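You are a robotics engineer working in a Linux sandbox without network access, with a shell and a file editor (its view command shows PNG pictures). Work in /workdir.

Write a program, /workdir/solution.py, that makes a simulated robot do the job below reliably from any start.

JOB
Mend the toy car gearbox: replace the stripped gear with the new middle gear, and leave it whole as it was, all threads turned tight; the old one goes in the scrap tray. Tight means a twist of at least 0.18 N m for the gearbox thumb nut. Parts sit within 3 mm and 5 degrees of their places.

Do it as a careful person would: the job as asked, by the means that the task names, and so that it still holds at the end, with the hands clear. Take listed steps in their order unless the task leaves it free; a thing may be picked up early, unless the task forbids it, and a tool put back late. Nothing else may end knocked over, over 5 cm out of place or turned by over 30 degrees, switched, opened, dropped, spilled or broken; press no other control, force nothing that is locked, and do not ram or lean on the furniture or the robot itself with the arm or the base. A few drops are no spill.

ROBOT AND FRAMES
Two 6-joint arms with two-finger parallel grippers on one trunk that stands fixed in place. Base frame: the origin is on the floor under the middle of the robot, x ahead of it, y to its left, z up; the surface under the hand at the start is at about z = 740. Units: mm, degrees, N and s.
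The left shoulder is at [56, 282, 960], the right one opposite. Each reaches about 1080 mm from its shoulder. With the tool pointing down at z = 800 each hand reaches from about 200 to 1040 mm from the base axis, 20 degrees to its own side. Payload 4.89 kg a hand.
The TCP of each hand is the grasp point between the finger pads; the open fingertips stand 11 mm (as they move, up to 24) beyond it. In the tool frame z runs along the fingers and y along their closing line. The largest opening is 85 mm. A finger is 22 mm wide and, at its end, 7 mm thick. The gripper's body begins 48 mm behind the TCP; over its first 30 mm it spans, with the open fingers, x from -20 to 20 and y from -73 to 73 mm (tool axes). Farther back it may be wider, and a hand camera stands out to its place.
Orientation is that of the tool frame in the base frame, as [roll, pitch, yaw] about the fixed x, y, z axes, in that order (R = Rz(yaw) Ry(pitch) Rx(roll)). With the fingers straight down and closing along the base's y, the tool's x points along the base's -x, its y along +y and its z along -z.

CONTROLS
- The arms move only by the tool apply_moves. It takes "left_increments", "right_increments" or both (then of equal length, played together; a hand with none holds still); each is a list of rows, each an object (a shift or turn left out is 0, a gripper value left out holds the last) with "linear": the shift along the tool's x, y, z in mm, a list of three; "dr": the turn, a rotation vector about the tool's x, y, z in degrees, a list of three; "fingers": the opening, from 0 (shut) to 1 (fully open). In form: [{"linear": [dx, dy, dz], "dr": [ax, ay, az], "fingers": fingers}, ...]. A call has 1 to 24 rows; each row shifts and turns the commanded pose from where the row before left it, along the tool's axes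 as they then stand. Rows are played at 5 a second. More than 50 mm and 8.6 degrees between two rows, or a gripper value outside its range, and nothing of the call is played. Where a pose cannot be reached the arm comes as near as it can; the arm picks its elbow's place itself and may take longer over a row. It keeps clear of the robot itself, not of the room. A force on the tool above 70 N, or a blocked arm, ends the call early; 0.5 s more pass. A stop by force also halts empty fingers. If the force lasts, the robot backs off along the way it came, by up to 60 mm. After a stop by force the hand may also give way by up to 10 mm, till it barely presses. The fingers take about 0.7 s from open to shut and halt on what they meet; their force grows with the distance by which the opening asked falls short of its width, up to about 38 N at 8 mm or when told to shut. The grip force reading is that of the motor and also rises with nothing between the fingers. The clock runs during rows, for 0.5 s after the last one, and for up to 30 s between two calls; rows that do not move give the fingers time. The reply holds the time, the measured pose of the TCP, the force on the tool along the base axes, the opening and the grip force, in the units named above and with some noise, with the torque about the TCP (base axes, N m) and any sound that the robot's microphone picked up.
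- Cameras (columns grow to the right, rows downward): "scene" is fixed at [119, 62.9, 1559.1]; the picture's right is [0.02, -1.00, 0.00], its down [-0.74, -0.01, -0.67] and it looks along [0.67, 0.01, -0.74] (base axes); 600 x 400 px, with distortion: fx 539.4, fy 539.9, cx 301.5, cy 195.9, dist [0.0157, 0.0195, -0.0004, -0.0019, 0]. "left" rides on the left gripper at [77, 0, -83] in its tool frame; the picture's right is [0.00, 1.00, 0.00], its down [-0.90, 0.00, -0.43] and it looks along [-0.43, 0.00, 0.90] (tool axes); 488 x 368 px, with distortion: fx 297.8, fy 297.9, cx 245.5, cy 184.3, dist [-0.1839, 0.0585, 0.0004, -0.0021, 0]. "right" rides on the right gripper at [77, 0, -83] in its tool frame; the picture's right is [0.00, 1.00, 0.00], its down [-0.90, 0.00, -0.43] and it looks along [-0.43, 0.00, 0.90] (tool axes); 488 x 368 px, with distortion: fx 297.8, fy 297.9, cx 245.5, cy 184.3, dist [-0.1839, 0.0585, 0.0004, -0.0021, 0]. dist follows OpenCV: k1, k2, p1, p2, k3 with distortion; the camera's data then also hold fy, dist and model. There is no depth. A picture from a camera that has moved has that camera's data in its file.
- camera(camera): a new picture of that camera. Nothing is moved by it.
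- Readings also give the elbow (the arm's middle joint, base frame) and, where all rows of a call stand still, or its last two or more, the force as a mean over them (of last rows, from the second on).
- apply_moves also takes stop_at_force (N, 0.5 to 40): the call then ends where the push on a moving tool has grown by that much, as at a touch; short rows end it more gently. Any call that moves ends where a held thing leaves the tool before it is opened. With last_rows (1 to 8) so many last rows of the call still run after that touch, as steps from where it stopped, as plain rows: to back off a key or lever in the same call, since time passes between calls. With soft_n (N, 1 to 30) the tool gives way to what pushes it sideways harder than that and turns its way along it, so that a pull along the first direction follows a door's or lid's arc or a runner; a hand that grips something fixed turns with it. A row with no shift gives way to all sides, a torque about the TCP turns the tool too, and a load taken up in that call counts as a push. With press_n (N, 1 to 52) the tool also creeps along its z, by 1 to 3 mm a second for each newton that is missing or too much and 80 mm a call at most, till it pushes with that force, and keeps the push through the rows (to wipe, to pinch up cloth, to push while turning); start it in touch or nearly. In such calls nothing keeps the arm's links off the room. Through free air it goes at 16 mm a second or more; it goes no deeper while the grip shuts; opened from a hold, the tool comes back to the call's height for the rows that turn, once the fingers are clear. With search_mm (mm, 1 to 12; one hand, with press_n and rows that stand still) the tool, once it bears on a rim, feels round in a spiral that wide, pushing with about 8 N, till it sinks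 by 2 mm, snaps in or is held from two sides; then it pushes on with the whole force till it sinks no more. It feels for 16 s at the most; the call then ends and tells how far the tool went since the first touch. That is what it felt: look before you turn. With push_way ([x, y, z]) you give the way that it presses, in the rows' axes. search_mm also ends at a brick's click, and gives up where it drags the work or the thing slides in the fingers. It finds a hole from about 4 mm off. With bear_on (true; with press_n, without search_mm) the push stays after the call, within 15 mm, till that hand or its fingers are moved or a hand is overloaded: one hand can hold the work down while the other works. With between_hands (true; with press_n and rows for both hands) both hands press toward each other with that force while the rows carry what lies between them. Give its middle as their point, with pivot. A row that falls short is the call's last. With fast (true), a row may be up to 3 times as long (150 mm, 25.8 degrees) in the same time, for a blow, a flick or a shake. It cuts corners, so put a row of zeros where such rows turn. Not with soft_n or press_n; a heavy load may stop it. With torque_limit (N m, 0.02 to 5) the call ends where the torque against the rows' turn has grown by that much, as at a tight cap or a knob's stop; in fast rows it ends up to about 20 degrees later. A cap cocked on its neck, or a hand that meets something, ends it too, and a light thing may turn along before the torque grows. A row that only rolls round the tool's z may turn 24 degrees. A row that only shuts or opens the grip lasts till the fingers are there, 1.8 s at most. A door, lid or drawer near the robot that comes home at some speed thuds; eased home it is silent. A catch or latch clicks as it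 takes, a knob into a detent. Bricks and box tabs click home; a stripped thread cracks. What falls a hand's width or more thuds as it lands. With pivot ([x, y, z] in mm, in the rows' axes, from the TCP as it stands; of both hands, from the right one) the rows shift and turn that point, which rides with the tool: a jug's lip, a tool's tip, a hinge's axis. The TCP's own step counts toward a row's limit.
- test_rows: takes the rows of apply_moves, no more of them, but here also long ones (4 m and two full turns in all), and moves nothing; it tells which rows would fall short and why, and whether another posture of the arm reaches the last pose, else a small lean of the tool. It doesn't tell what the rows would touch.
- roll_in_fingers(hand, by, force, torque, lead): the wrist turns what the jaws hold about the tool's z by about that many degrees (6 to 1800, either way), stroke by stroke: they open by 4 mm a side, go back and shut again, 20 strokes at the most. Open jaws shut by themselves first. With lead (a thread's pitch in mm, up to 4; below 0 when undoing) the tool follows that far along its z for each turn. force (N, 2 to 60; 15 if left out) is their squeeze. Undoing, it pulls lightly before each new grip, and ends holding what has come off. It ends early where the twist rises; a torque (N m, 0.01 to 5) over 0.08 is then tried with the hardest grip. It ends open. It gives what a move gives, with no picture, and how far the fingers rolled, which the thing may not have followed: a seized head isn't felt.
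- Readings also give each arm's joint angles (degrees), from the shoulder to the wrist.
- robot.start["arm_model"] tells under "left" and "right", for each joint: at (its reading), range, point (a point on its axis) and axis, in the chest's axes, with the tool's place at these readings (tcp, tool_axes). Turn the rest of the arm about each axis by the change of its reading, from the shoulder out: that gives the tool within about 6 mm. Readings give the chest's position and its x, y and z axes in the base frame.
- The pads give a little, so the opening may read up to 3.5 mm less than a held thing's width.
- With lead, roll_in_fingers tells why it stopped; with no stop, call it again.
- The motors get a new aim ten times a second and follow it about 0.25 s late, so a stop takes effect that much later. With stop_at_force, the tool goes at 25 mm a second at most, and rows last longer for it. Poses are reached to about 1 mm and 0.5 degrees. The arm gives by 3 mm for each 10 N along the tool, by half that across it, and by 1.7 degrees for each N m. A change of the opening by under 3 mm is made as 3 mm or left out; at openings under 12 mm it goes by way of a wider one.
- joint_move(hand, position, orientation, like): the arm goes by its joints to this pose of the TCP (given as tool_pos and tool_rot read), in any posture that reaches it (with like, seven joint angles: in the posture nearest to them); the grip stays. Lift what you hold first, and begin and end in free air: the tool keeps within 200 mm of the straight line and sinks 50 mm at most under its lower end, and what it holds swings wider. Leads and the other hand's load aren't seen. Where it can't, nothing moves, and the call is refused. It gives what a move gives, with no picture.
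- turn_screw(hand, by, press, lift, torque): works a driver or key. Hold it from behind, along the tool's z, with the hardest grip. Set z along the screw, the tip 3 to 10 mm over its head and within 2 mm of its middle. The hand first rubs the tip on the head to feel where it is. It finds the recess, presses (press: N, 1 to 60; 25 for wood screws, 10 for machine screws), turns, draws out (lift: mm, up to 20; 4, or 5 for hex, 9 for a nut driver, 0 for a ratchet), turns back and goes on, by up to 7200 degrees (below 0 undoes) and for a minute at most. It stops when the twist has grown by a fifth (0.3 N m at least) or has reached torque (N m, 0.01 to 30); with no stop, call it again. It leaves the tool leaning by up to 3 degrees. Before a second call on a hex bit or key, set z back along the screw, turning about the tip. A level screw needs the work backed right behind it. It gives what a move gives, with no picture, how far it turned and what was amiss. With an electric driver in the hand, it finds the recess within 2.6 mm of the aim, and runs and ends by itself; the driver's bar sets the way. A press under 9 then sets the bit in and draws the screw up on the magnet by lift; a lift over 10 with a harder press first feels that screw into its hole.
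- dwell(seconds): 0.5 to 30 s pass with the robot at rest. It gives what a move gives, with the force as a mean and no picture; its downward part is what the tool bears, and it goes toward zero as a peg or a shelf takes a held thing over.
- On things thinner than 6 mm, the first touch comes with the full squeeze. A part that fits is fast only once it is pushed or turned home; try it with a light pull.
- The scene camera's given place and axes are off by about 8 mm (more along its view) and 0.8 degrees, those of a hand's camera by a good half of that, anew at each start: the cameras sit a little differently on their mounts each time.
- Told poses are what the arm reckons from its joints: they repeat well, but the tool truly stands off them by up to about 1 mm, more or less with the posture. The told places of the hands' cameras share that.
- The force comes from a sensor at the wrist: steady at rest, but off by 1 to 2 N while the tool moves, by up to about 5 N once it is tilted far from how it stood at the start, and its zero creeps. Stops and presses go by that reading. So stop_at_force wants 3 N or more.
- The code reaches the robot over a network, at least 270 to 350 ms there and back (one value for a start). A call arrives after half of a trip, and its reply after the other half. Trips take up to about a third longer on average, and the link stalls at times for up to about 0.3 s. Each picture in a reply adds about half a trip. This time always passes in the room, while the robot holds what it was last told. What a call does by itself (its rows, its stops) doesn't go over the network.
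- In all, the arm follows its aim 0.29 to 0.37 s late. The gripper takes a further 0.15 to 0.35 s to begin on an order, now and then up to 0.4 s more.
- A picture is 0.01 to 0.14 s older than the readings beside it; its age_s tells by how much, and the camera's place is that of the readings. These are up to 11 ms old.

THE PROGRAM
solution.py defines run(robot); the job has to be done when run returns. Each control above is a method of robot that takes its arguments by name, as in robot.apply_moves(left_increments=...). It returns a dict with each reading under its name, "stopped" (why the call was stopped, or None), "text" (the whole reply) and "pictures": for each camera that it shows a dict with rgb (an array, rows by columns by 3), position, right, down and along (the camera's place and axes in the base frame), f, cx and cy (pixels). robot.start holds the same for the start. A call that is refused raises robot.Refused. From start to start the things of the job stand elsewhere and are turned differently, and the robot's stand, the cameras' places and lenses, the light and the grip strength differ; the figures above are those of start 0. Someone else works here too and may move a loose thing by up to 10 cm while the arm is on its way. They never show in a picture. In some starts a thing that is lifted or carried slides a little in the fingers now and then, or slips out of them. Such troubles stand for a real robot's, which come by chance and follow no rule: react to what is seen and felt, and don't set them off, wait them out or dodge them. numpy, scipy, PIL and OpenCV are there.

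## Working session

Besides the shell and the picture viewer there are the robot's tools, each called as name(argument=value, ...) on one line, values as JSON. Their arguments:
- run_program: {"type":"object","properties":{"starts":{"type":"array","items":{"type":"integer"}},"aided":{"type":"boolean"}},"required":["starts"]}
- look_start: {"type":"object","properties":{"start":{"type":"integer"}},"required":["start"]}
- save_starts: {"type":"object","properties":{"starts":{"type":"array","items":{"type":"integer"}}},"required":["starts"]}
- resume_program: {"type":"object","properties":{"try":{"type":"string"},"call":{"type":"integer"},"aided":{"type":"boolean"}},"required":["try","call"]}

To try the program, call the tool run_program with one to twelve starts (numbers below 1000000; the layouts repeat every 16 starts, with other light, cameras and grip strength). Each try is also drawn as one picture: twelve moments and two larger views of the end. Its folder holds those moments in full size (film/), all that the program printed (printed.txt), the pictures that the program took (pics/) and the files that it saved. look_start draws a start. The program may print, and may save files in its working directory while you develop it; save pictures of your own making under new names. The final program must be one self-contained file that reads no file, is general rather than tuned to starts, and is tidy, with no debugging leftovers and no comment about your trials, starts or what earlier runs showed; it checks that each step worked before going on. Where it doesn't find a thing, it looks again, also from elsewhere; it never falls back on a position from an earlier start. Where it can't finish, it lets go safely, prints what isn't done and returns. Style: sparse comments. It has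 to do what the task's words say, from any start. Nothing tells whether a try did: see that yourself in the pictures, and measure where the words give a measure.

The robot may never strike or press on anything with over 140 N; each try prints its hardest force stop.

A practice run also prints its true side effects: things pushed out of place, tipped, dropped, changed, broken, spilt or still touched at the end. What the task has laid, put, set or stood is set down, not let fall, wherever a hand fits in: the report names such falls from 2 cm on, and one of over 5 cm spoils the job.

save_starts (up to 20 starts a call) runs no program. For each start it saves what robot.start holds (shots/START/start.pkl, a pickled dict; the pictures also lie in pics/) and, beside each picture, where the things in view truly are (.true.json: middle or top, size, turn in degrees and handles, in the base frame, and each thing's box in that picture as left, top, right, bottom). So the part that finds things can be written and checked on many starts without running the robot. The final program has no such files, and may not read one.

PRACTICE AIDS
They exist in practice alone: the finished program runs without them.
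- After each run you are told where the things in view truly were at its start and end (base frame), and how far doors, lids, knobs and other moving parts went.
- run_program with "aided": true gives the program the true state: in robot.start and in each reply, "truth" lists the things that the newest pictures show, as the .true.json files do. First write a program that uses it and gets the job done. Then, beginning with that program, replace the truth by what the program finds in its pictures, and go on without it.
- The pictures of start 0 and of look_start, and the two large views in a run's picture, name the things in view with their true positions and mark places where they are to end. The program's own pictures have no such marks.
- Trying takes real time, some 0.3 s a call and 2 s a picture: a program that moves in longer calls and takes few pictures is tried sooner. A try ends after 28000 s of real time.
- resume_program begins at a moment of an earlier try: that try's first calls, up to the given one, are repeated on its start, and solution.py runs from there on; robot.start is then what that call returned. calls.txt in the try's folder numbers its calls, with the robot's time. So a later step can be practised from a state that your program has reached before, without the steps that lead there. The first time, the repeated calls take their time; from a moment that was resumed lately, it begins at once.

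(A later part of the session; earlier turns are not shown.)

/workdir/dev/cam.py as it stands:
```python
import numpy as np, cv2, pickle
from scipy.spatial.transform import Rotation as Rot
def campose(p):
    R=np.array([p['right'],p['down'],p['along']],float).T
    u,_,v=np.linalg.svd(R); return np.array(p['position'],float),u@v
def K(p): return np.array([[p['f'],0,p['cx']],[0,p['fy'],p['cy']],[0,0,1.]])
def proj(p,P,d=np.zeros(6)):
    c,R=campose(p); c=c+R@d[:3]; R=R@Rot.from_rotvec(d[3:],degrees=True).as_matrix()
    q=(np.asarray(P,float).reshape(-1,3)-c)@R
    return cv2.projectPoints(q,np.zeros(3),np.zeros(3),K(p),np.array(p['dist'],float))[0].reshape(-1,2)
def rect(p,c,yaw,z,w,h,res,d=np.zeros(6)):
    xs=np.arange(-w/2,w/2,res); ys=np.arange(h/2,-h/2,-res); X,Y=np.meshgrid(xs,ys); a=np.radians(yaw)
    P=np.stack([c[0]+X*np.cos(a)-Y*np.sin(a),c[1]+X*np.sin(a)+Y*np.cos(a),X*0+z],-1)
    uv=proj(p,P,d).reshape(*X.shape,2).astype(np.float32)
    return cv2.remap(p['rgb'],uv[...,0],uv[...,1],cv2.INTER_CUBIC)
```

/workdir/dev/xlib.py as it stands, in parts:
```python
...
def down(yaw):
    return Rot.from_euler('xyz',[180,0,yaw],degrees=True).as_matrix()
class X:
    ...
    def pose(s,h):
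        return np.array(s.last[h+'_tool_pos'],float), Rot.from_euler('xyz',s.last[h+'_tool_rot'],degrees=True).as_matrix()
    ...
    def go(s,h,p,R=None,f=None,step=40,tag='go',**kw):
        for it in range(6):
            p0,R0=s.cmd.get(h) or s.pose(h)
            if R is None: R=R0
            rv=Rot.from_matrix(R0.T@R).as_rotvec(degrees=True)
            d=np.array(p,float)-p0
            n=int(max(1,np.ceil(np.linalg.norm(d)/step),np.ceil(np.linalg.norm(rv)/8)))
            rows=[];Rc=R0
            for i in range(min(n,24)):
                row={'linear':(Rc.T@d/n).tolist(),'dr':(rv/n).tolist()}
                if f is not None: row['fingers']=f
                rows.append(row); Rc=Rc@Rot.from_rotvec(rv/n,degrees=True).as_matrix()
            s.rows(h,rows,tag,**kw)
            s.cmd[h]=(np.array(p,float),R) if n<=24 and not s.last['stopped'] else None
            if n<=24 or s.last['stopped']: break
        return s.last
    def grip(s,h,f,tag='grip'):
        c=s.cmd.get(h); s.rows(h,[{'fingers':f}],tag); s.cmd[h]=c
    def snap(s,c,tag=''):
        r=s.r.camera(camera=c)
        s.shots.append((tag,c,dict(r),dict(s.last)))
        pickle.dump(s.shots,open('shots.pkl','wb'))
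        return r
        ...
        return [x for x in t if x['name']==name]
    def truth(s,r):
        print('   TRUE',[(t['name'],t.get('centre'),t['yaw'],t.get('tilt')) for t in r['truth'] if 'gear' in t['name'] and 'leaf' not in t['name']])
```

View /workdir/pics/m.png

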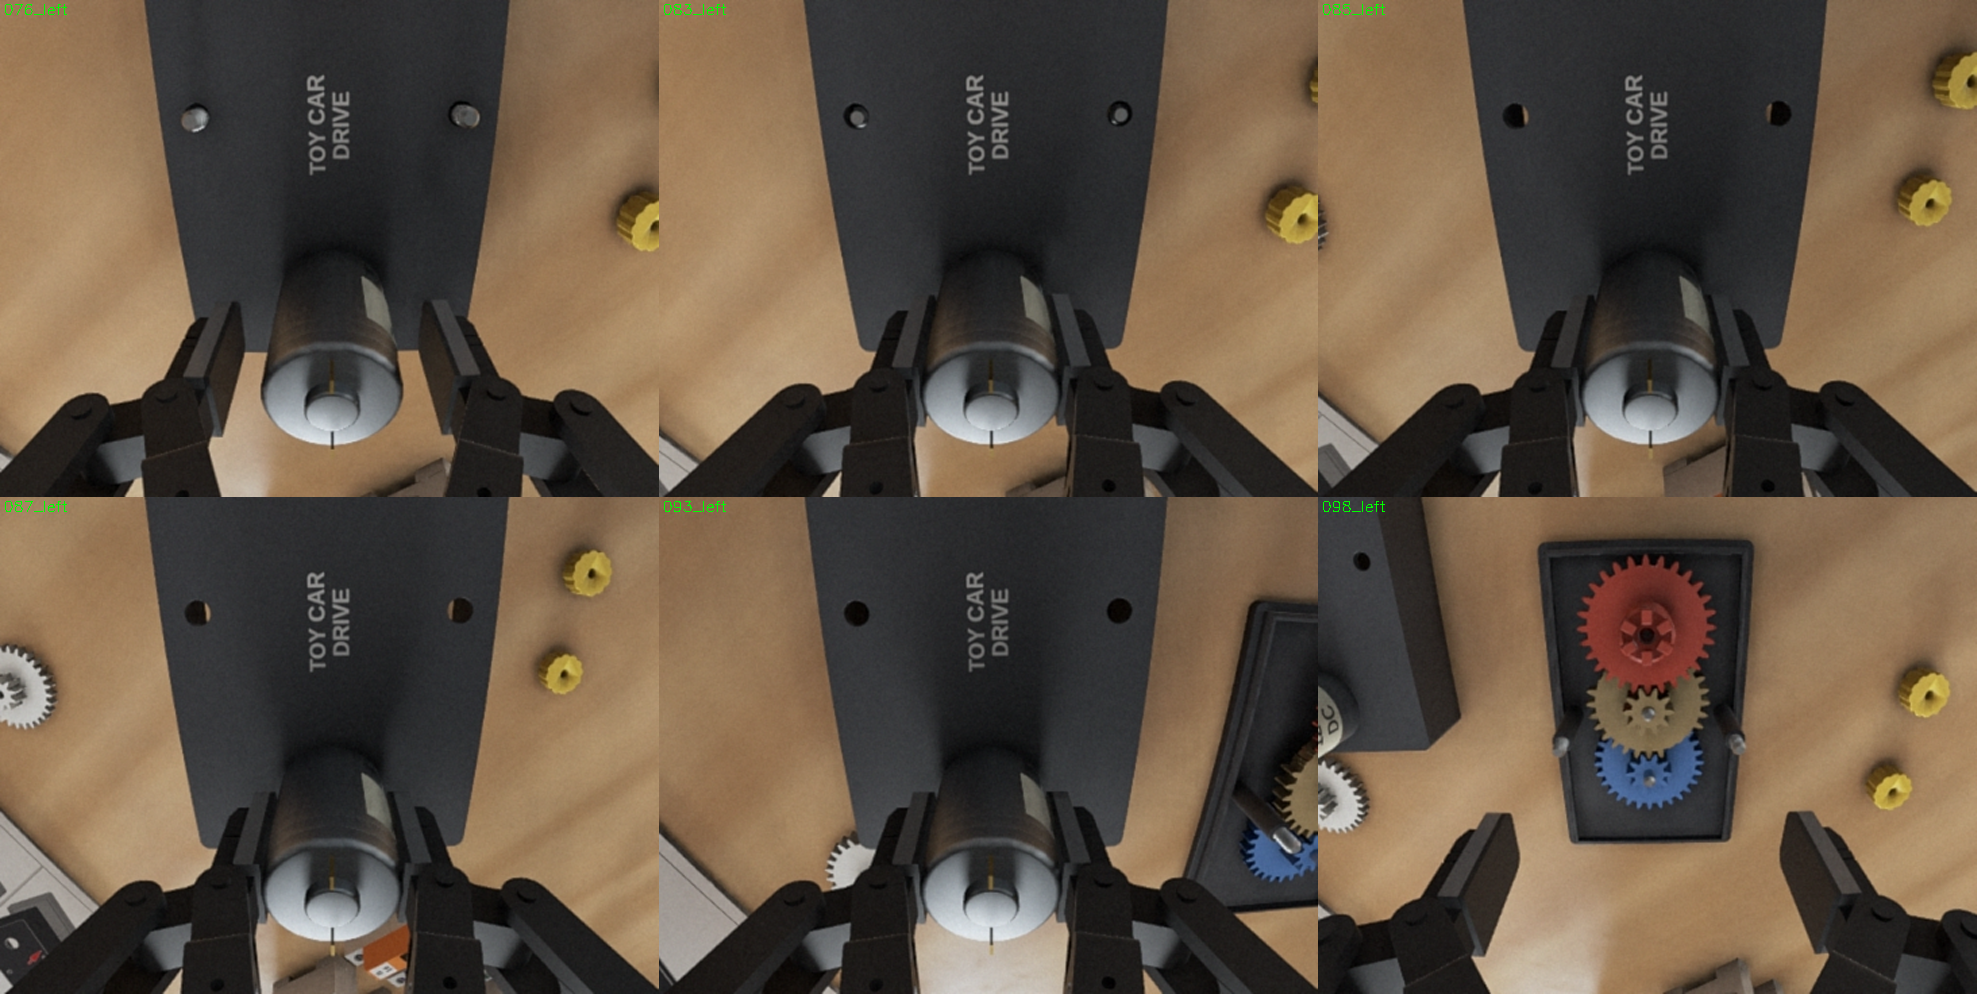

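View /workdir/pics/m2.png

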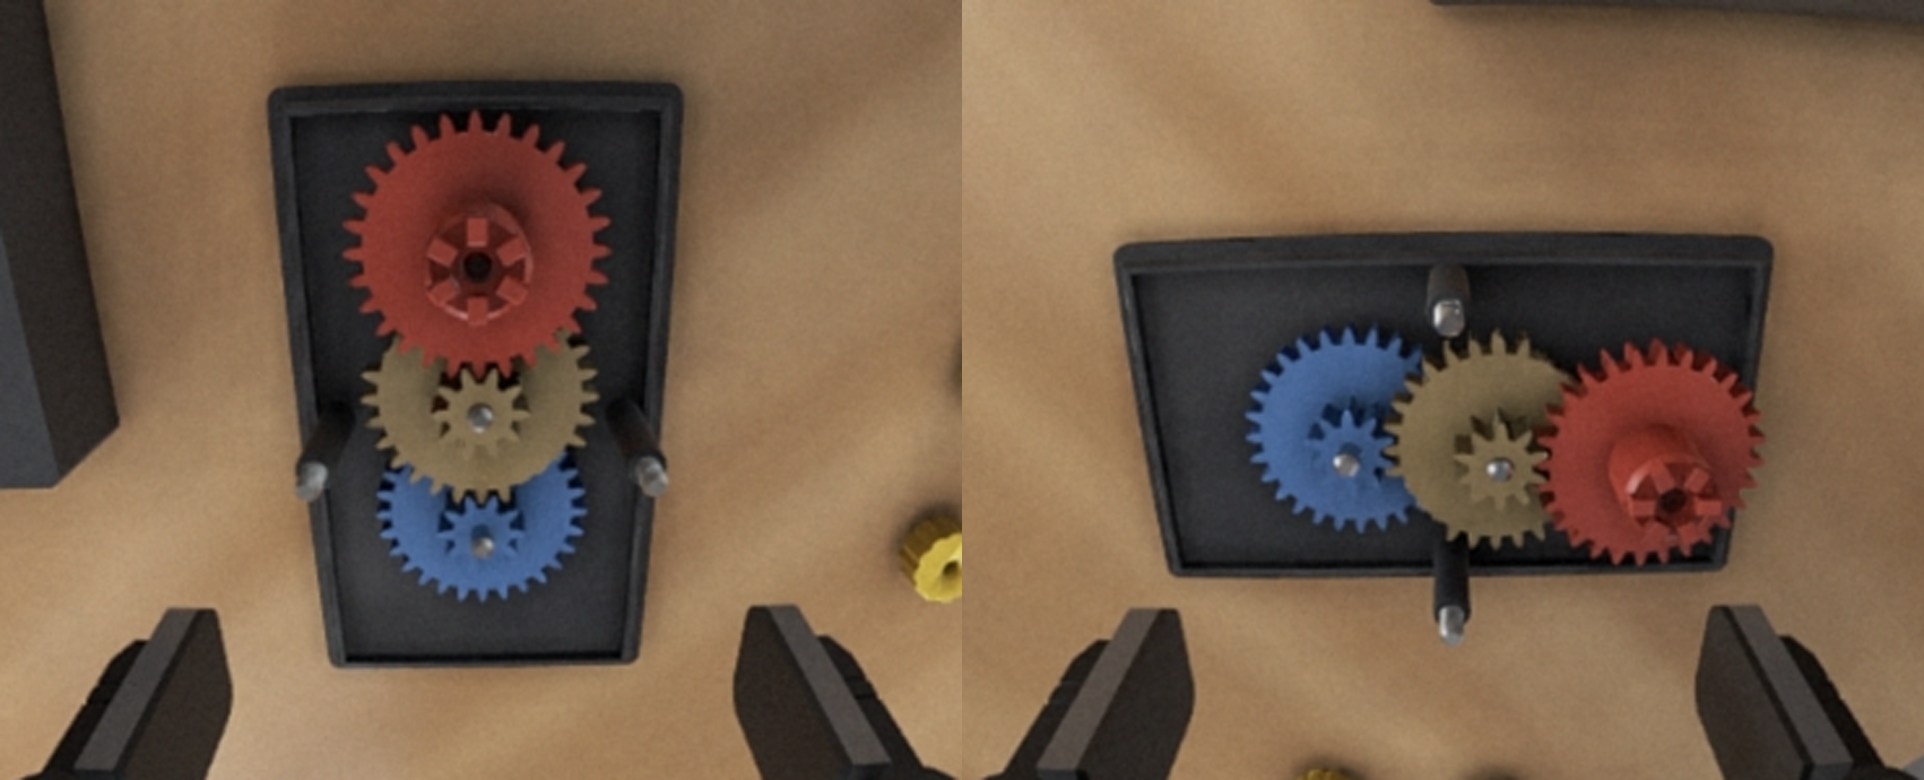

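```bash
cd /workdir; python3 - <<'EOF'
s=open('dev/xlib.py').read()
s=s[:s.index('    def truth')]+'''    def truth(s,r,*names):
        print('   TRUE',[(t['name'][-9:],*[int(v) for v in t['centre']],t['yaw'],t.get('tilt')) for t in r['truth'] if any(n in t['name'] for n in names or ('base',' gear','nut','cover'))])
'''
open('dev/xlib.py','w').write(s)
EOF
cat > dev/e5.py <<'EOF'
def run(robot):
    x=X(robot); h='left'
    R=down(-174)
    def take(p,z,R=R):
        x.go(h,[*p,860],R,f=0.42); x.go(h,[*p,z+20],R);  x.go(h,[*p,z],R,stop_at_force=4); x.snap(h)
        x.grip(h,0.0); x.snap(h)
        x.go(h,[*p,z+25],R,step=4); x.truth(x.snap(h),' gear')
        x.go(h,[*p,880],R); x.snap(h)
    def put(p,z,R=R):
        x.go(h,[*p,880],R); x.go(h,[*p,z+10],R); x.go(h,[*p,z-5],R,stop_at_force=3); x.grip(h,0.42); x.go(h,[*p,860],R); x.snap(h)
    take([620.3,30.7],802.5); put([560,110],775)
    x.go(h,[658,35,850],R); x.snap(h)
    take([658.1,34.6],791); put([424,-99],777)
    for yaw in (-174,-84):
        x.go(h,[671,36,850],down(yaw),f=1); x.truth(x.snap(h))
    x.go(h,[671,36,900],R)
    x.go(h,[748,-174,900],down(-96))
    take([748,-174],773,down(-96))
    x.go(h,[658.1,34.6,880],R)
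    x.go(h,[658.1,34.6,825],R); x.truth(x.snap(h))
EOF
cat dev/xlib.py dev/e5.py > solution.py; tail -1 runs/006_start2/calls.txt
```

```text
86 563.3 s camera
```

resume_program(try="006_start2", call=86, aided=true)

```text
start 2: the program ran to its end; ended at 644 s after 53 calls; force stops 0; side effects: drive middle is still touched; picture: runs/007_start2/film.png
truly, at the start (base frame, mm): gearbox base middle [671.0, 39.0, 766.0], turned -177.0 degrees; middle gear middle [748.0, -174.0, 750.0], turned 84.0 degrees; drive gear middle [621.0, 36.0, 782.0], turned -177.0 degrees; gearbox cover middle [671.0, 39.0, 793.0], turned -177.0 degrees; gearbox thumb nut middle [668.0, 79.0, 793.0], turned -177.0 degrees; gearbox thumb nut middle [673.0, -1.0, 793.0], turned -177.0 degrees; scrap tray inside top [424.0, -99.0, 744.0], turned -135.0 degrees; gearbox leaflet middle [876.0, -321.0, 873.0], turned -145.0 degrees; circuit breaker middle [916.0, 110.0, 777.0], turned -135.0 degrees; circuit breaker middle [946.0, 150.0, 777.0], turned -135.0 degrees; scrap tray middle [424.0, -99.0, 751.0], turned -135.0 degrees
truly, at the end (base frame, mm): gearbox base middle [671.0, 36.0, 766.0], turned -174.0 degrees; first gear middle [695.0, 39.0, 758.0], turned -174.0 degrees; middle gear middle [655.0, 36.0, 801.0], turned 6.0 degrees; drive gear middle [560.0, 110.0, 754.0], turned -174.0 degrees; gearbox cover middle [605.0, -133.0, 786.0], turned -173.0 degrees; gearbox thumb nut middle [639.0, 189.0, 748.0], turned -180.0 degrees; gearbox thumb nut middle [701.0, 190.0, 748.0], turned -180.0 degrees; stripped gear middle [423.0, -100.0, 754.0], turned -174.0 degrees; scrap tray inside top [424.0, -99.0, 744.0], turned -135.0 degrees;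 circuit breaker middle [916.0, 110.0, 777.0], turned -135.0 degrees; scrap tray middle [424.0, -99.0, 751.0], turned -135.0 degrees; circuit breaker middle [946.0, 150.0, 777.0], turned -135.0 degrees; gearbox leaflet middle [876.0, -321.0, 873.0], turned -145.0 degrees; circuit breaker middle [985.0, 182.0, 777.0], turned -135.0 degrees; earth leakage switch middle [1032.0, 57.0, 777.0], turned -135.0 degrees; circuit breaker middle [1018.0, 219.0, 777.0], turned -135.0 degrees
R 179.8 0.0 -174.2 F 0.1 -0.3 0.1 T 0.04 -0.01 0.01 gap 35.5 0.0 
go 611.2 P 423.8 -98.4 860.1 R -179.8 -0.3 -173.6 F 0.3 -0.4 -0.1 T 0.06 0.01 0.01 gap 35.5 0.0 
go 614.3 P 670.6 38.3 848.9 R -179.6 -0.1 -173.7 F -0.4 -0.3 -0.1 T 0.05 -0.09 0.02 gap 84.6 0.0 
   TRUE [('rbox base', 671, 36, 766, -174.0, 0), ('irst gear', 695, 39, 758, -174.0, 0), ('ddle gear', 748, -174, 750, 84.0, 0), ('rive gear', 560, 110, 754, -174.0, 0), ('box cover', 605, -133, 786, -173.0, 0), ('thumb nut', 639, 189, 748, -180.0, 0), ('thumb nut', 701, 190, 748, -180.0, 0), ('pped gear', 423, -100, 754, -174.0, 0)]
go 618.4 P 670.6 38.4 848.8 R -179.9 -0.2 -83.9 F -0.4 -0.1 0.5 T 0.01 -0.07 0.01 gap 84.6 0.1 
   TRUE [('rbox base', 671, 36, 766, -174.0, 0), ('irst gear', 695, 39, 758, -174.0, 0), ('ddle gear', 748, -174, 750, 84.0, 0), ('rive gear', 560, 110, 754, -174.0, 0), ('box cover', 605, -133, 786, -173.0, 0), ('thumb nut', 639, 189, 748, -180.0, 0), ('thumb nut', 701, 190, 748, -180.0, 0), ('pped gear', 423, -100, 754, -174.0, 0)]
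go 622.4 P 670.3 38.8 899.3 R -179.6 -0.2 -173.7 F -0.3 0.0 -0.3 T 0.0 -0.06 0.0 gap 84.6 0.1 
go 625.4 P 748.2 -171.8 899.9 R -179.9 -0.2 -95.8 F 0.0 -0.1 -0.3 T 0.05 0.0 0.01 gap 84.6 0.0 
go 627.4 P 748.3 -171.3 859.9 R 179.8 -0.1 -95.8 F -0.1 -0.2 0.2 T 0.04 -0.03 0.01 gap 35.1 0.0 
go 628.8 P 748.5 -171.1 792.8 R 179.8 -0.1 -95.8 F 0.0 -0.3 0.4 T 0.04 -0.02 0.01 gap 35.1 0.1 
go 630.6 P 748.5 -171.3 772.9 R 179.9 -0.1 -95.8 F 0.0 0.1 0.5 T -0.02 -0.01 -0.01 gap 35.1 0.0 
grip 633.1 P 748.2 -171.8 772.8 R 179.9 -0.1 -95.8 F -0.3 0.1 0.3 T -0.01 -0.05 0.0 gap 23.8 33.4 
go 636.1 P 748.2 -171.6 798.1 R 179.8 -0.1 -95.8 F -0.2 0.0 -0.6 T 0.0 -0.05 -0.01 gap 23.8 32.9 
   TRUE [('irst gear', 695, 39, 758, -174.0, 0), ('ddle gear', 748, -174, 775, 84.0, 0), ('rive gear', 560, 110, 754, -174.0, 0), ('pped gear', 423, -100, 754, -174.0, 0)]
go 638.4 P 748.5 -171.2 880.0 R 179.8 -0.1 -95.8 F 0.2 -0.3 -0.5 T 0.05 0.04 -0.02 gap 23.8 33.2 
go 642.0 P 657.4 36.8 879.1 R -179.7 0.1 -173.7 F 0.1 -0.6 -0.2 T 0.09 0.01 0.0 gap 23.8 32.6 
go 643.4 P 657.4 36.5 823.9 R -179.8 0.1 -173.6 F 0.0 0.0 0.4 T -0.01 0.01 0.01 gap 23.8 32.9 
   TRUE [('rbox base', 671, 36, 766, -174.0, 0), ('irst gear', 695, 39, 758, -174.0, 0), ('ddle gear', 655, 36, 801, 6.0, 0), ('rive gear', 560, 110, 754, -174.0, 0), ('box cover', 605, -133, 786, -173.0, 0), ('thumb nut', 639, 189, 748, -180.0, 0), ('thumb nut', 701, 190, 748, -180.0, 0), ('pped gear', 423, -100, 754, -174.0, 0)]
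```

```bash
cd /workdir; cat $(ls -d runs/* | tail -1)/printed.txt | cut -c1-320 | head -34
```

```text
go 566.9 P 619.9 31.1 859.7 R 179.8 0.0 -174.1 F 0.0 -0.1 0.0 T 0.01 -0.01 0.0 gap 35.9 0.1 
go 568.2 P 620.4 30.6 822.7 R 179.8 -0.1 -174.2 F -0.2 -0.1 0.4 T 0.0 -0.04 0.02 gap 35.9 0.1 
go 570.0 P 620.3 30.7 802.5 R 179.8 0.0 -174.2 F 0.2 -0.3 0.6 T 0.03 0.02 0.02 gap 35.9 0.0 
grip 572.4 P 620.2 30.8 802.5 R 179.8 0.0 -174.2 F -0.3 0.1 0.7 T -0.01 -0.05 0.02 gap 20.7 32.9 
go 575.4 P 620.0 31.0 826.8 R 179.8 -0.1 -174.2 F 0.2 -0.2 -0.7 T 0.02 0.02 -0.02 gap 20.7 32.6 
   TRUE [('irst gear', 696, 39, 758, -174.0, 0), ('ddle gear', 748, -174, 750, 84.0, 0), ('rive gear', 620, 31, 807, -174.0, 0), ('pped gear', 658, 35, 768, -174.0, 0)]
go 577.4 P 620.2 30.7 879.5 R 179.8 0.0 -174.2 F 0.0 -0.3 -0.7 T 0.04 0.01 0.01 gap 20.7 32.9 
go 579.7 P 560.4 109.6 880.2 R 179.8 0.0 -174.2 F 0.0 -0.3 -0.2 T 0.09 -0.02 -0.02 gap 20.7 32.9 
go 581.4 P 559.9 109.6 784.9 R 179.8 0.0 -174.2 F -0.1 -0.1 0.3 T 0.03 -0.05 -0.01 gap 20.7 33.1 
go 583.2 P 560.1 110.2 774.7 R 179.8 0.0 -174.2 F 0.1 -0.1 0.8 T 0.0 -0.01 0.01 gap 20.7 32.4 stopped in row 1 (left hand): the force on the tool changed by as much
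grip 584.8 P 560.1 110.3 774.7 R 179.8 0.0 -174.2 F 0.2 0.3 0.6 T -0.03 0.02 0.01 gap 35.9 0.0 
go 586.4 P 559.8 110.1 859.6 R 179.8 0.0 -174.2 F 0.0 -0.3 -0.4 T 0.03 -0.01 0.0 gap 35.9 0.0 
go 588.9 P 658.2 34.5 849.6 R 179.7 -0.1 -174.2 F 0.2 0.1 0.0 T 0.0 0.01 0.01 gap 35.9 0.0 
go 590.6 P 658.4 34.9 859.5 R 179.8 0.0 -174.2 F 0.0 -0.1 -0.6 T 0.03 -0.02 -0.01 gap 35.9 0.1 
go 592.2 P 658.5 35.1 810.5 R 179.8 0.0 -174.2 F -0.2 -0.1 0.0 T 0.02 -0.04 0.02 gap 35.9 0.0 
go 594.0 P 658.4 34.8 790.7 R 179.8 0.0 -174.2 F -0.5 -0.1 0.1 T 0.01 -0.1 0.0 gap 35.9 0.0 
grip 596.3 P 658.4 34.7 790.9 R 179.8 0.0 -174.2 F -0.3 -0.5 0.2 T 0.06 -0.05 0.0 gap 23.8 32.6 
go 599.3 P 658.1 35.0 816.2 R 179.8 0.0 -174.2 F 0.1 -0.2 -0.9 T 0.0 0.0 0.0 gap 23.8 32.9 
   TRUE [('irst gear', 695, 39, 758, -174.0, 0), ('ddle gear', 748, -174, 750, 84.0, 0), ('rive gear', 560, 110, 754, -174.0, 0), ('pped gear', 657, 35, 793, -174.0, 0)]
go 601.4 P 658.4 34.7 879.5 R 179.8 -0.1 -174.2 F 0.0 -0.3 -1.0 T 0.03 -0.01 0.01 gap 23.8 32.7 
go 604.6 P 424.1 -99.6 879.9 R 179.8 0.0 -174.1 F 0.2 0.1 -0.1 T 0.0 0.03 0.01 gap 23.8 33.2 
go 606.4 P 423.8 -99.5 787.6 R 179.8 0.0 -174.2 F 0.0 -0.1 0.1 T 0.0 -0.02 0.01 gap 23.8 32.9 
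go 608.0 P 424.1 -99.9 780.5 R 179.8 0.0 -174.2 F -0.2 -0.5 1.1 T 0.04 -0.04 0.0 gap 23.8 33.3 stopped in row 1 (left hand): the force on the tool changed by as much
grip 609.6 P 424.0 -99.8 780.5 R 179.8 0.0 -174.2 F 0.1 -0.3 0.1 T 0.04 -0.01 0.01 gap 35.5 0.0 
go 611.2 P 423.8 -98.4 860.1 R -179.8 -0.3 -173.6 F 0.3 -0.4 -0.1 T 0.06 0.01 0.01 gap 35.5 0.0 
go 614.3 P 670.6 38.3 848.9 R -179.6 -0.1 -173.7 F -0.4 -0.3 -0.1 T 0.05 -0.09 0.02 gap 84.6 0.0 
   TRUE [('rbox base', 671, 36, 766, -174.0, 0), ('irst gear', 695, 39, 758, -174.0, 0), ('ddle gear', 748, -174, 750, 84.0, 0), ('rive gear', 560, 110, 754, -174.0, 0), ('box cover', 605, -133, 786, -173.0, 0), ('thumb nut', 639, 189, 748, -180.0, 0), ('thumb nut', 701, 190, 748, -180.0, 0), ('pped gear', 423, -100, 7
go 618.4 P 670.6 38.4 848.8 R -179.9 -0.2 -83.9 F -0.4 -0.1 0.5 T 0.01 -0.07 0.01 gap 84.6 0.1 
   TRUE [('rbox base', 671, 36, 766, -174.0, 0), ('irst gear', 695, 39, 758, -174.0, 0), ('ddle gear', 748, -174, 750, 84.0, 0), ('rive gear', 560, 110, 754, -174.0, 0), ('box cover', 605, -133, 786, -173.0, 0), ('thumb nut', 639, 189, 748, -180.0, 0), ('thumb nut', 701, 190, 748, -180.0, 0), ('pped gear', 423, -100, 7
go 622.4 P 670.3 38.8 899.3 R -179.6 -0.2 -173.7 F -0.3 0.0 -0.3 T 0.0 -0.06 0.0 gap 84.6 0.1 
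go 625.4 P 748.2 -171.8 899.9 R -179.9 -0.2 -95.8 F 0.0 -0.1 -0.3 T 0.05 0.0 0.01 gap 84.6 0.0 
go 627.4 P 748.3 -171.3 859.9 R 179.8 -0.1 -95.8 F -0.1 -0.2 0.2 T 0.04 -0.03 0.01 gap 35.1 0.0 
go 628.8 P 748.5 -171.1 792.8 R 179.8 -0.1 -95.8 F 0.0 -0.3 0.4 T 0.04 -0.02 0.01 gap 35.1 0.1 
go 630.6 P 748.5 -171.3 772.9 R 179.9 -0.1 -95.8 F 0.0 0.1 0.5 T -0.02 -0.01 -0.01 gap 35.1 0.0 
```

```bash
cd /workdir; F=($(ls runs/007_start2/pics/*left.png)); echo ${#F[@]}; python3 - <<'EOF'
import sys; sys.path.insert(0,'dev')
from cam import *
S=pickle.load(open('runs/007_start2/shots.pkl','rb'))
print(len(S))
ims=[cv2.resize(S[i][2]['pictures']['left']['rgb'][40:330,100:390],None,fx=1.7,fy=1.7,interpolation=cv2.INTER_CUBIC) for i in (0,2,5,7,10,11,12,17)]
cv2.imwrite('pics/m.png',np.vstack([np.hstack(ims[:4]),np.hstack(ims[4:])])[:,:,::-1])
EOF
```

```text
18
18
```

View /workdir/pics/m.png

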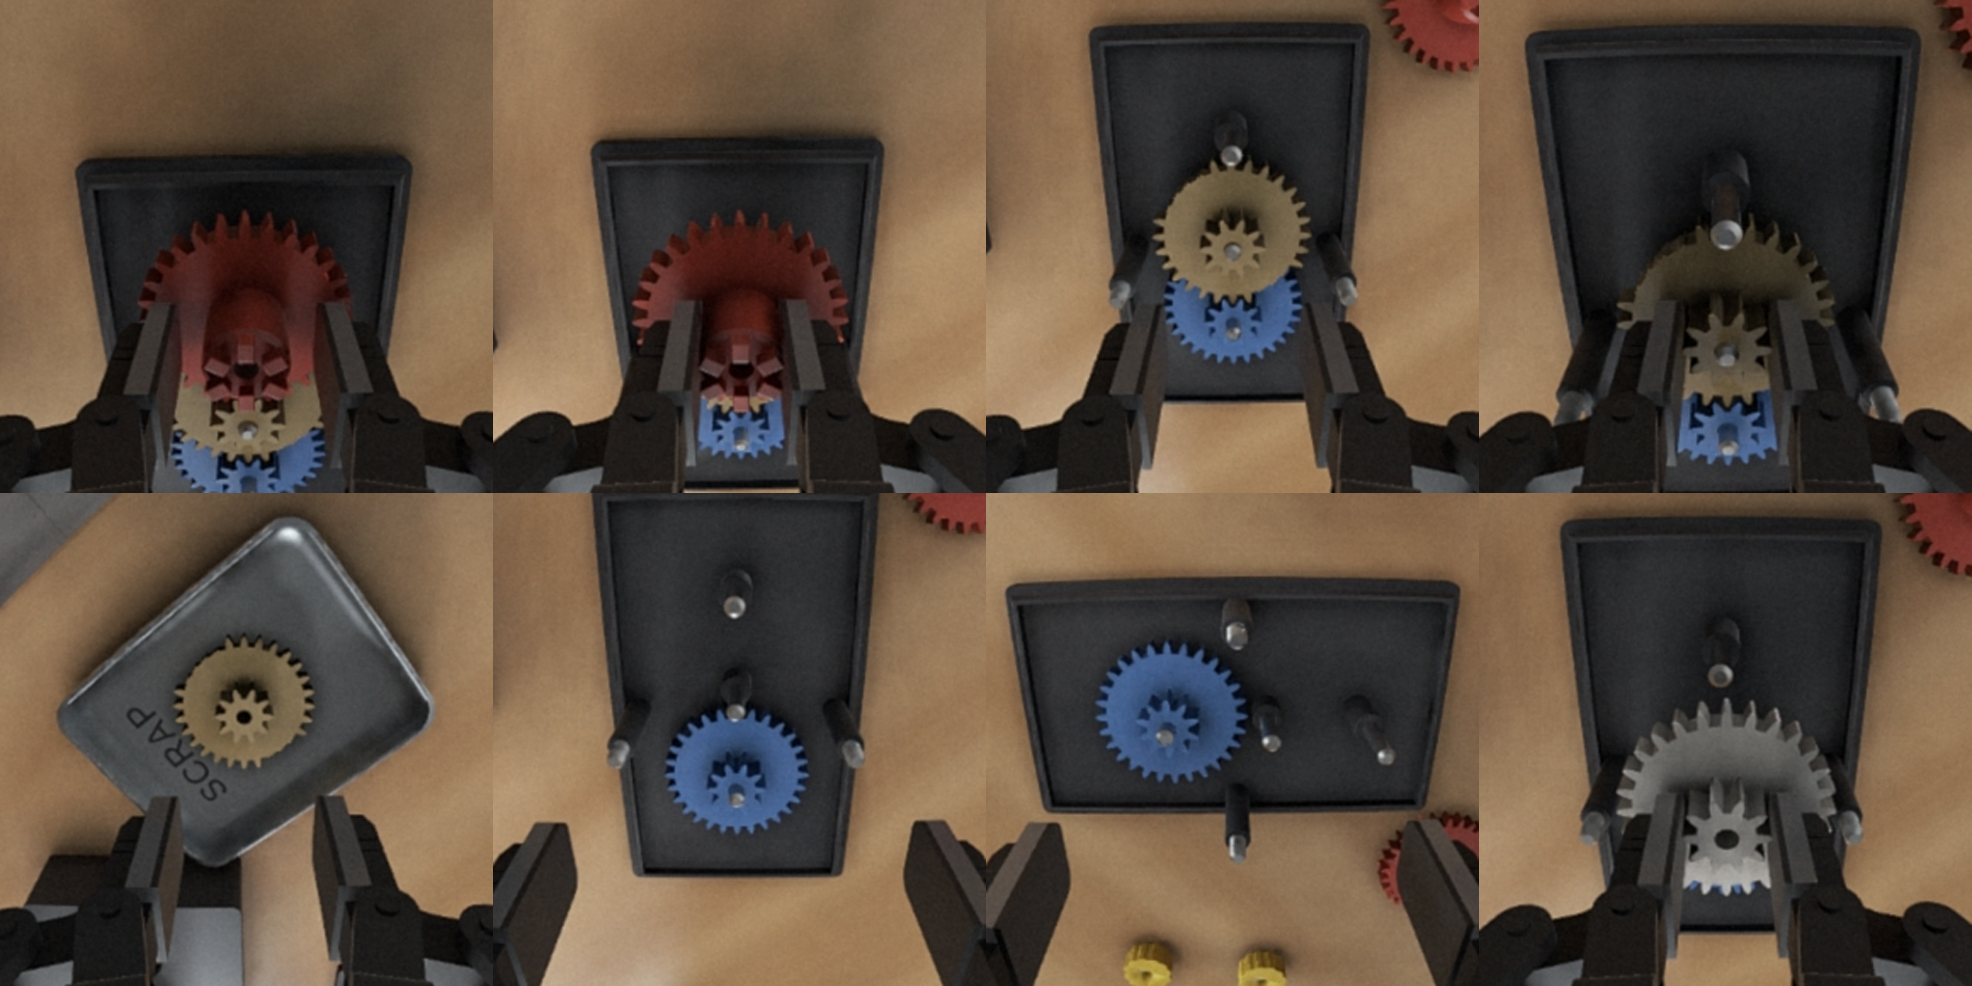

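```bash
cd /workdir; cat > dev/e6.py <<'EOF'
def run(robot):
    x=X(robot); h='left'; rng=np.random.default_rng(0)
    def mv(rows,tag):
        l=robot.apply_moves(left_increments=rows); x.last=l
        print(tag,l['time'],l['left_tool_pos'],l['left_tool_rot'],l['left_joint angles'])
    mv([{'linear':[0,0,-30]}],'up')
    def there_back(d,r,n=1):
        Rr=Rot.from_rotvec(r,degrees=True).as_matrix()
        return [{'linear':list(d),'dr':list(r)},{},{'linear':(-Rr.T@d).tolist(),'dr':(-np.array(r)).tolist()}]
    for i in range(4):
        mv(there_back(rng.normal(size=3)*5,np.zeros(3)),'shift')
    for i in range(6):
        mv(there_back(rng.normal(size=3)*5,rng.normal(size=3)*2),'shift+tilt')
    for i in range(4):
        mv(there_back(np.array([3.,3,-3]),np.array([1.5,1.5,1.5])),'same')
    for i in range(3):
        mv(there_back(-np.array([3.,3,3]),-np.array([1.5,1.5,1.5])),'opp')
    for i in range(10):
        mv([{'linear':[0,0.25,0]}],'y')
    for i in range(10):
        mv([{'linear':[0.25,0,0]}],'x')
EOF
cat dev/xlib.py dev/e6.py > solution.py; tail -1 runs/007_start2/calls.txt
```

```text
139 643.8 s camera
```

resume_program(try="007_start2", call=138, aided=true)

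```text
start 2: the program ran to its end; ended at 698 s after 38 calls; force stops 0; side effects: drive middle is still touched; picture: runs/008_start2/film.png
truly, at the start (base frame, mm): gearbox base middle [671.0, 39.0, 766.0], turned -177.0 degrees; middle gear middle [748.0, -174.0, 750.0], turned 84.0 degrees; drive gear middle [621.0, 36.0, 782.0], turned -177.0 degrees; gearbox cover middle [671.0, 39.0, 793.0], turned -177.0 degrees; gearbox thumb nut middle [668.0, 79.0, 793.0], turned -177.0 degrees; gearbox thumb nut middle [673.0, -1.0, 793.0], turned -177.0 degrees; scrap tray inside top [424.0, -99.0, 744.0], turned -135.0 degrees; gearbox leaflet middle [876.0, -321.0, 873.0], turned -145.0 degrees; circuit breaker middle [916.0, 110.0, 777.0], turned -135.0 degrees; circuit breaker middle [946.0, 150.0, 777.0], turned -135.0 degrees; scrap tray middle [424.0, -99.0, 751.0], turned -135.0 degrees
truly, at the end (base frame, mm): gearbox base middle [671.0, 36.0, 766.0], turned -174.0 degrees; first gear middle [695.0, 39.0, 758.0], turned -174.0 degrees; middle gear middle [653.0, 38.0, 831.0], turned 6.0 degrees; drive gear middle [560.0, 110.0, 754.0], turned -174.0 degrees; gearbox cover middle [605.0, -133.0, 786.0], turned -173.0 degrees; gearbox thumb nut middle [639.0, 189.0, 748.0], turned -180.0 degrees; gearbox thumb nut middle [701.0, 190.0, 748.0], turned -180.0 degrees; stripped gear middle [423.0, -100.0, 754.0], turned -174.0 degrees; scrap tray inside top [424.0, -99.0, 744.0], turned -135.0 degrees; circuit breaker middle [916.0, 110.0, 777.0], turned -135.0 degrees; scrap tray middle [424.0, -99.0, 751.0], turned -135.0 degrees; circuit breaker middle [946.0, 150.0, 777.0], turned -135.0 degrees; gearbox leaflet middle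 [876.0, -321.0, 873.0], turned -145.0 degrees; circuit breaker middle [985.0, 182.0, 777.0], turned -135.0 degrees; earth leakage switch middle [1032.0, 57.0, 777.0], turned -135.0 degrees; circuit breaker middle [1018.0, 219.0, 777.0], turned -135.0 degrees
2, 121.1, 89.8, 28.1]
same 664.1 [657.5, 37.0, 852.8] [-179.6, -0.1, -173.7] [21.6, 37.7, 0.0, 83.2, 121.0, 89.6, 27.9]
same 665.8 [657.6, 36.4, 853.4] [-179.7, 0.1, -173.9] [21.7, 37.7, 0.0, 83.2, 121.1, 89.8, 27.8]
same 667.5 [657.9, 37.3, 853.5] [-179.6, 0.0, -173.9] [21.6, 37.7, 0.0, 83.2, 121.1, 89.7, 27.7]
opp 669.1 [658.3, 36.7, 852.9] [-179.6, 0.0, -173.7] [21.6, 37.8, 0.0, 83.1, 121.1, 89.6, 28.0]
opp 670.8 [658.2, 36.8, 853.8] [-179.8, 0.0, -173.7] [21.7, 37.8, 0.0, 83.0, 120.8, 89.8, 28.0]
opp 672.6 [658.0, 36.9, 853.3] [-179.8, 0.0, -173.7] [21.7, 37.8, 0.0, 83.1, 120.9, 89.8, 28.0]
y 674.0 [658.2, 37.4, 852.9] [-179.7, -0.1, -173.7] [21.6, 37.8, 0.0, 83.1, 121.0, 89.7, 27.9]
y 675.4 [658.2, 37.6, 852.9] [-179.7, -0.1, -173.7] [21.6, 37.7, 0.0, 83.1, 121.0, 89.7, 27.9]
y 676.6 [657.7, 37.8, 853.0] [-179.7, 0.0, -173.7] [21.6, 37.6, 0.0, 83.3, 121.1, 89.7, 27.9]
y 677.8 [657.7, 37.8, 852.8] [-179.7, -0.1, -173.7] [21.6, 37.7, 0.0, 83.3, 121.0, 89.7, 27.9]
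y 679.0 [657.7, 37.8, 852.8] [-179.7, -0.1, -173.7] [21.6, 37.7, 0.0, 83.3, 121.0, 89.7, 27.9]
y 680.3 [657.7, 37.8, 852.8] [-179.7, -0.1, -173.7] [21.6, 37.7, 0.0, 83.3, 121.0, 89.7, 27.9]
y 681.5 [657.7, 37.8, 852.8] [-179.7, -0.1, -173.7] [21.6, 37.7, 0.0, 83.3, 121.0, 89.7, 27.9]
y 682.7 [658.2, 38.9, 852.9] [-179.7, -0.1, -173.7] [21.5, 37.7, 0.0, 83.3, 121.1, 89.7, 27.8]
y 684.0 [657.4, 39.1, 852.8] [-179.7, 0.0, -173.7] [21.5, 37.6, 0.0, 83.5, 121.2, 89.7, 27.8]
y 685.2 [657.3, 39.1, 852.8] [-179.7, -0.1, -173.7] [21.5, 37.6, 0.0, 83.5, 121.2, 89.7, 27.8]
x 686.5 [657.3, 39.1, 852.8] [-179.7, -0.1, -173.7] [21.5, 37.6, 0.0, 83.5, 121.2, 89.7, 27.8]
x 687.7 [657.3, 39.1, 852.8] [-179.7, -0.1, -173.7] [21.5, 37.6, 0.0, 83.5, 121.2, 89.7, 27.8]
x 688.9 [657.3, 39.1, 852.8] [-179.7, -0.1, -173.7] [21.5, 37.6, 0.0, 83.5, 121.2, 89.7, 27.8]
x 690.2 [657.3, 39.1, 852.8] [-179.7, -0.1, -173.7] [21.5, 37.6, 0.0, 83.5, 121.2, 89.7, 27.8]
x 691.4 [657.3, 39.1, 852.8] [-179.7, -0.1, -173.7] [21.5, 37.6, 0.0, 83.5, 121.2, 89.7, 27.8]
x 692.7 [656.6, 39.9, 852.8] [-179.7, -0.1, -173.7] [21.5, 37.4, 0.0, 83.7, 121.3, 89.7, 27.8]
x 693.9 [656.6, 39.9, 852.7] [-179.7, -0.1, -173.7] [21.5, 37.5, 0.0, 83.7, 121.3, 89.7, 27.8]
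x 695.2 [656.1, 38.7, 852.5] [-179.7, -0.1, -173.7] [21.6, 37.5, 0.0, 83.7, 121.3, 89.7, 27.9]
x 696.4 [656.1, 38.8, 852.6] [-179.7, -0.1, -173.7] [21.6, 37.5, 0.0, 83.7, 121.3, 89.7, 27.9]
x 697.6 [656.1, 38.8, 852.6] [-179.7, -0.1, -173.7] [21.6, 37.5, 0.0, 83.7, 121.3, 89.7, 27.9]
```

```bash
cd /workdir; cat $(ls -d runs/* | tail -1)/printed.txt | cut -c1-320 | head -20
```

```text
up 644.2 [657.6, 37.4, 852.9] [-179.6, -0.1, -173.7] [21.6, 37.7, 0.0, 83.2, 121.0, 89.6, 28.0]
shift 645.9 [657.7, 37.4, 852.8] [-179.6, -0.1, -173.7] [21.6, 37.7, 0.0, 83.2, 121.0, 89.6, 28.0]
shift 647.5 [657.6, 37.3, 852.6] [-179.6, -0.1, -173.7] [21.6, 37.8, 0.0, 83.2, 121.0, 89.6, 28.0]
shift 649.1 [657.4, 37.3, 853.0] [-179.6, -0.1, -173.7] [21.6, 37.7, 0.0, 83.2, 121.0, 89.6, 28.0]
shift 650.8 [657.5, 37.2, 853.4] [-179.6, -0.1, -173.7] [21.6, 37.7, 0.0, 83.2, 120.9, 89.6, 28.0]
shift+tilt 652.4 [657.7, 37.0, 853.4] [-179.8, 0.0, -173.7] [21.7, 37.8, 0.0, 83.0, 120.9, 89.9, 28.1]
shift+tilt 654.1 [657.4, 37.1, 853.3] [-179.8, -0.1, -173.8] [21.7, 37.7, 0.0, 83.1, 120.8, 89.8, 27.9]
shift+tilt 655.7 [658.1, 37.0, 852.9] [-179.7, -0.1, -173.6] [21.7, 37.8, 0.0, 83.0, 120.8, 89.7, 28.0]
shift+tilt 657.5 [657.7, 37.2, 852.9] [-179.8, -0.1, -173.7] [21.7, 37.8, 0.0, 83.1, 120.9, 89.7, 28.0]
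shift+tilt 659.1 [657.4, 37.2, 853.1] [-179.9, -0.1, -173.9] [21.8, 37.8, 0.0, 83.1, 120.8, 89.9, 27.8]
shift+tilt 660.8 [657.5, 37.1, 853.3] [-179.8, 0.0, -173.6] [21.7, 37.7, 0.0, 83.1, 120.9, 89.8, 28.1]
same 662.5 [657.5, 36.6, 853.2] [-179.8, 0.1, -173.6] [21.8, 37.7, 0.0, 83.2, 121.1, 89.8, 28.1]
same 664.1 [657.5, 37.0, 852.8] [-179.6, -0.1, -173.7] [21.6, 37.7, 0.0, 83.2, 121.0, 89.6, 27.9]
same 665.8 [657.6, 36.4, 853.4] [-179.7, 0.1, -173.9] [21.7, 37.7, 0.0, 83.2, 121.1, 89.8, 27.8]
same 667.5 [657.9, 37.3, 853.5] [-179.6, 0.0, -173.9] [21.6, 37.7, 0.0, 83.2, 121.1, 89.7, 27.7]
opp 669.1 [658.3, 36.7, 852.9] [-179.6, 0.0, -173.7] [21.6, 37.8, 0.0, 83.1, 121.1, 89.6, 28.0]
opp 670.8 [658.2, 36.8, 853.8] [-179.8, 0.0, -173.7] [21.7, 37.8, 0.0, 83.0, 120.8, 89.8, 28.0]
opp 672.6 [658.0, 36.9, 853.3] [-179.8, 0.0, -173.7] [21.7, 37.8, 0.0, 83.1, 120.9, 89.8, 28.0]
y 674.0 [658.2, 37.4, 852.9] [-179.7, -0.1, -173.7] [21.6, 37.8, 0.0, 83.1, 121.0, 89.7, 27.9]
y 675.4 [658.2, 37.6, 852.9] [-179.7, -0.1, -173.7] [21.6, 37.7, 0.0, 83.1, 121.0, 89.7, 27.9]
```

```bash
cd /workdir; python3 - <<'EOF'
s=open('dev/xlib.py').read()
s=s.replace("s.cmd[h]=(np.array(p,float),R) if n<=24 and not s.last['stopped'] else None\n",
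"""fr=min(n,24)/n
            if s.last['stopped'] and d@d>0: fr=float((s.pose(h)[0]-p0)@d/(d@d))
            s.cmd[h]=(p0+d*fr,R0@Rot.from_rotvec(rv*fr,degrees=True).as_matrix())
""")
open('dev/xlib.py','w').write(s)
EOF
cat > dev/e7.py <<'EOF'
def run(robot):
    x=X(robot); h='left'
    x.cmd[h]=(np.array([657.7,37.1,823.1]),Rot.from_euler('xyz',[-179.75,-0.05,-173.7],degrees=True).as_matrix())
    R=down(-174); pin=np.array([658.0,34.7,0]); off=np.array([2.3,0,0])
    def trial(dx,dy,dyaw):
        R=down(-174+dyaw); p=pin+R@(np.array([dx,dy,0])-off)
        print('--- trial',dx,dy,dyaw)
        x.go(h,[p[0],p[1],818],R)
        x.go(h,[p[0],p[1],788],R,stop_at_force=4)
        x.truth(x.snap(h),'base','first','middle')
        x.go(h,[p[0],p[1],818],R,step=5)
    trial(0,0,0); trial(0,0,6.4); trial(0,0,3.2); trial(0,1,0); trial(0,-1,0); trial(0,2,0); trial(-2,0,0)
EOF
cat dev/xlib.py dev/e7.py > solution.py
```

```text
(no output)
```

resume_program(try="007_start2", call=138, aided=true)

```text
start 2: the program ran to its end; ended at 688 s after 28 calls; force stops 0; side effects: drive middle is still touched; picture: runs/009_start2/film.png
truly, at the start (base frame, mm): gearbox base middle [671.0, 39.0, 766.0], turned -177.0 degrees; middle gear middle [748.0, -174.0, 750.0], turned 84.0 degrees; drive gear middle [621.0, 36.0, 782.0], turned -177.0 degrees; gearbox cover middle [671.0, 39.0, 793.0], turned -177.0 degrees; gearbox thumb nut middle [668.0, 79.0, 793.0], turned -177.0 degrees; gearbox thumb nut middle [673.0, -1.0, 793.0], turned -177.0 degrees; scrap tray inside top [424.0, -99.0, 744.0], turned -135.0 degrees; gearbox leaflet middle [876.0, -321.0, 873.0], turned -145.0 degrees; circuit breaker middle [916.0, 110.0, 777.0],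 turned -135.0 degrees; circuit breaker middle [946.0, 150.0, 777.0], turned -135.0 degrees; scrap tray middle [424.0, -99.0, 751.0], turned -135.0 degrees
truly, at the end (base frame, mm): gearbox base middle [670.0, 37.0, 766.0], turned -174.0 degrees; first gear middle [696.0, 40.0, 758.0], turned -177.0 degrees; middle gear middle [660.0, 35.0, 796.0], turned 6.0 degrees; drive gear middle [560.0, 110.0, 754.0], turned -174.0 degrees; gearbox cover middle [605.0, -133.0, 786.0], turned -173.0 degrees; gearbox thumb nut middle [639.0, 189.0, 748.0], turned -180.0 degrees; gearbox thumb nut middle [701.0, 190.0, 748.0], turned -180.0 degrees; stripped gear middle [423.0, -100.0, 754.0], turned -174.0 degrees; scrap tray inside top [424.0, -99.0, 744.0], turned -135.0 degrees; circuit breaker middle [916.0, 110.0, 777.0], turned -135.0 degrees; scrap tray middle [424.0, -99.0, 751.0], turned -135.0 degrees; circuit breaker middle [946.0, 150.0, 777.0], turned -135.0 degrees; gearbox leaflet middle [876.0, -321.0, 873.0], turned -145.0 degrees; circuit breaker middle [985.0, 182.0, 777.0], turned -135.0 degrees; earth leakage switch middle [1032.0, 57.0, 777.0], turned -135.0 degrees; circuit breaker middle [1018.0, 219.0, 777.0], turned -135.0 degrees
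p 23.8 33.1 
--- trial 0 0 3.2
go 657.6 P 659.5 34.6 818.1 R -180.0 0.2 -170.7 F 0.2 -0.3 -0.7 T 0.03 0.02 0.0 gap 23.8 32.8 
go 660.1 P 659.7 34.5 789.3 R -180.0 0.2 -170.7 F 0.5 -0.2 0.9 T 0.0 0.05 0.01 gap 23.8 32.6 stopped in row 1 (left hand): the force on the tool changed by as much
   TRUE [('rbox base', 670, 36, 766, -174.0, 0), ('irst gear', 695, 39, 758, 179.0, 0), ('ddle gear', 657, 34, 768, 9.0, 0)]
go 662.9 P 659.7 34.7 818.3 R -180.0 0.2 -170.7 F 0.0 -0.1 -0.2 T 0.03 -0.01 -0.01 gap 23.8 32.8 
--- trial 0 1 0
go 664.1 P 660.0 35.5 818.1 R 180.0 0.2 -173.9 F 0.2 -0.3 -0.3 T 0.03 0.02 0.01 gap 23.8 32.9 
go 666.8 P 660.1 35.2 789.6 R 180.0 0.2 -173.9 F 0.3 0.1 0.9 T -0.01 0.04 0.0 gap 23.8 32.9 stopped in row 1 (left hand): the force on the tool changed by as much
   TRUE [('rbox base', 671, 36, 766, -174.0, 0), ('irst gear', 696, 39, 758, 180.0, 0), ('ddle gear', 658, 35, 768, 6.0, 0)]
go 669.6 P 660.0 35.2 817.8 R 180.0 0.2 -173.9 F 0.1 0.1 -0.6 T 0.01 0.02 -0.02 gap 23.8 33.0 
--- trial 0 -1 0
go 670.9 P 660.4 33.8 817.6 R 180.0 0.2 -173.9 F 0.2 0.1 -0.3 T -0.01 0.04 -0.01 gap 23.8 33.0 
go 673.4 P 660.4 33.9 789.6 R 180.0 0.2 -173.9 F 0.0 -0.2 0.8 T 0.03 -0.05 0.01 gap 23.8 33.0 stopped in row 1 (left hand): the force on the tool changed by as much
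   TRUE [('rbox base', 671, 35, 766, -174.0, 0), ('irst gear', 696, 38, 758, -177.0, 0), ('ddle gear', 658, 34, 768, 6.0, 0)]
go 676.3 P 660.5 33.9 817.8 R 180.0 0.2 -173.9 F 0.3 -0.1 -0.6 T 0.01 0.02 0.0 gap 23.8 33.2 
--- trial 0 2 0
go 677.6 P 660.0 36.8 817.4 R 180.0 0.2 -173.9 F -0.1 0.0 -0.3 T -0.01 -0.04 0.02 gap 23.8 33.3 
go 680.1 P 660.2 36.4 789.5 R 180.0 0.2 -173.9 F 0.5 0.1 0.7 T -0.01 0.01 0.0 gap 23.8 32.6 stopped in row 1 (left hand): the force on the tool changed by as much
   TRUE [('rbox base', 670, 37, 766, -174.0, 0), ('irst gear', 696, 40, 758, -177.0, 0), ('ddle gear', 658, 36, 768, 6.0, 0)]
go 682.8 P 659.9 36.5 818.2 R 180.0 0.2 -173.9 F 0.4 0.3 -0.6 T -0.04 0.04 0.01 gap 23.8 33.2 
--- trial -2 0 0
go 684.1 P 662.6 35.0 818.1 R 180.0 0.2 -173.9 F -0.3 0.1 0.0 T -0.03 -0.04 0.0 gap 23.8 33.5 
go 685.8 P 662.4 35.1 812.8 R 180.0 0.2 -173.9 F -0.2 -0.1 1.5 T 0.01 -0.07 0.0 gap 23.8 32.7 stopped in row 1 (left hand): the force on the tool changed by as much
   TRUE [('rbox base', 670, 37, 766, -174.0, 0), ('irst gear', 696, 40, 758, -177.0, 0), ('ddle gear', 660, 35, 791, 6.0, 0)]
go 687.9 P 662.6 35.1 818.0 R 180.0 0.2 -173.9 F 0.5 0.2 -0.3 T -0.01 0.05 0.03 gap 23.8 32.8
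```

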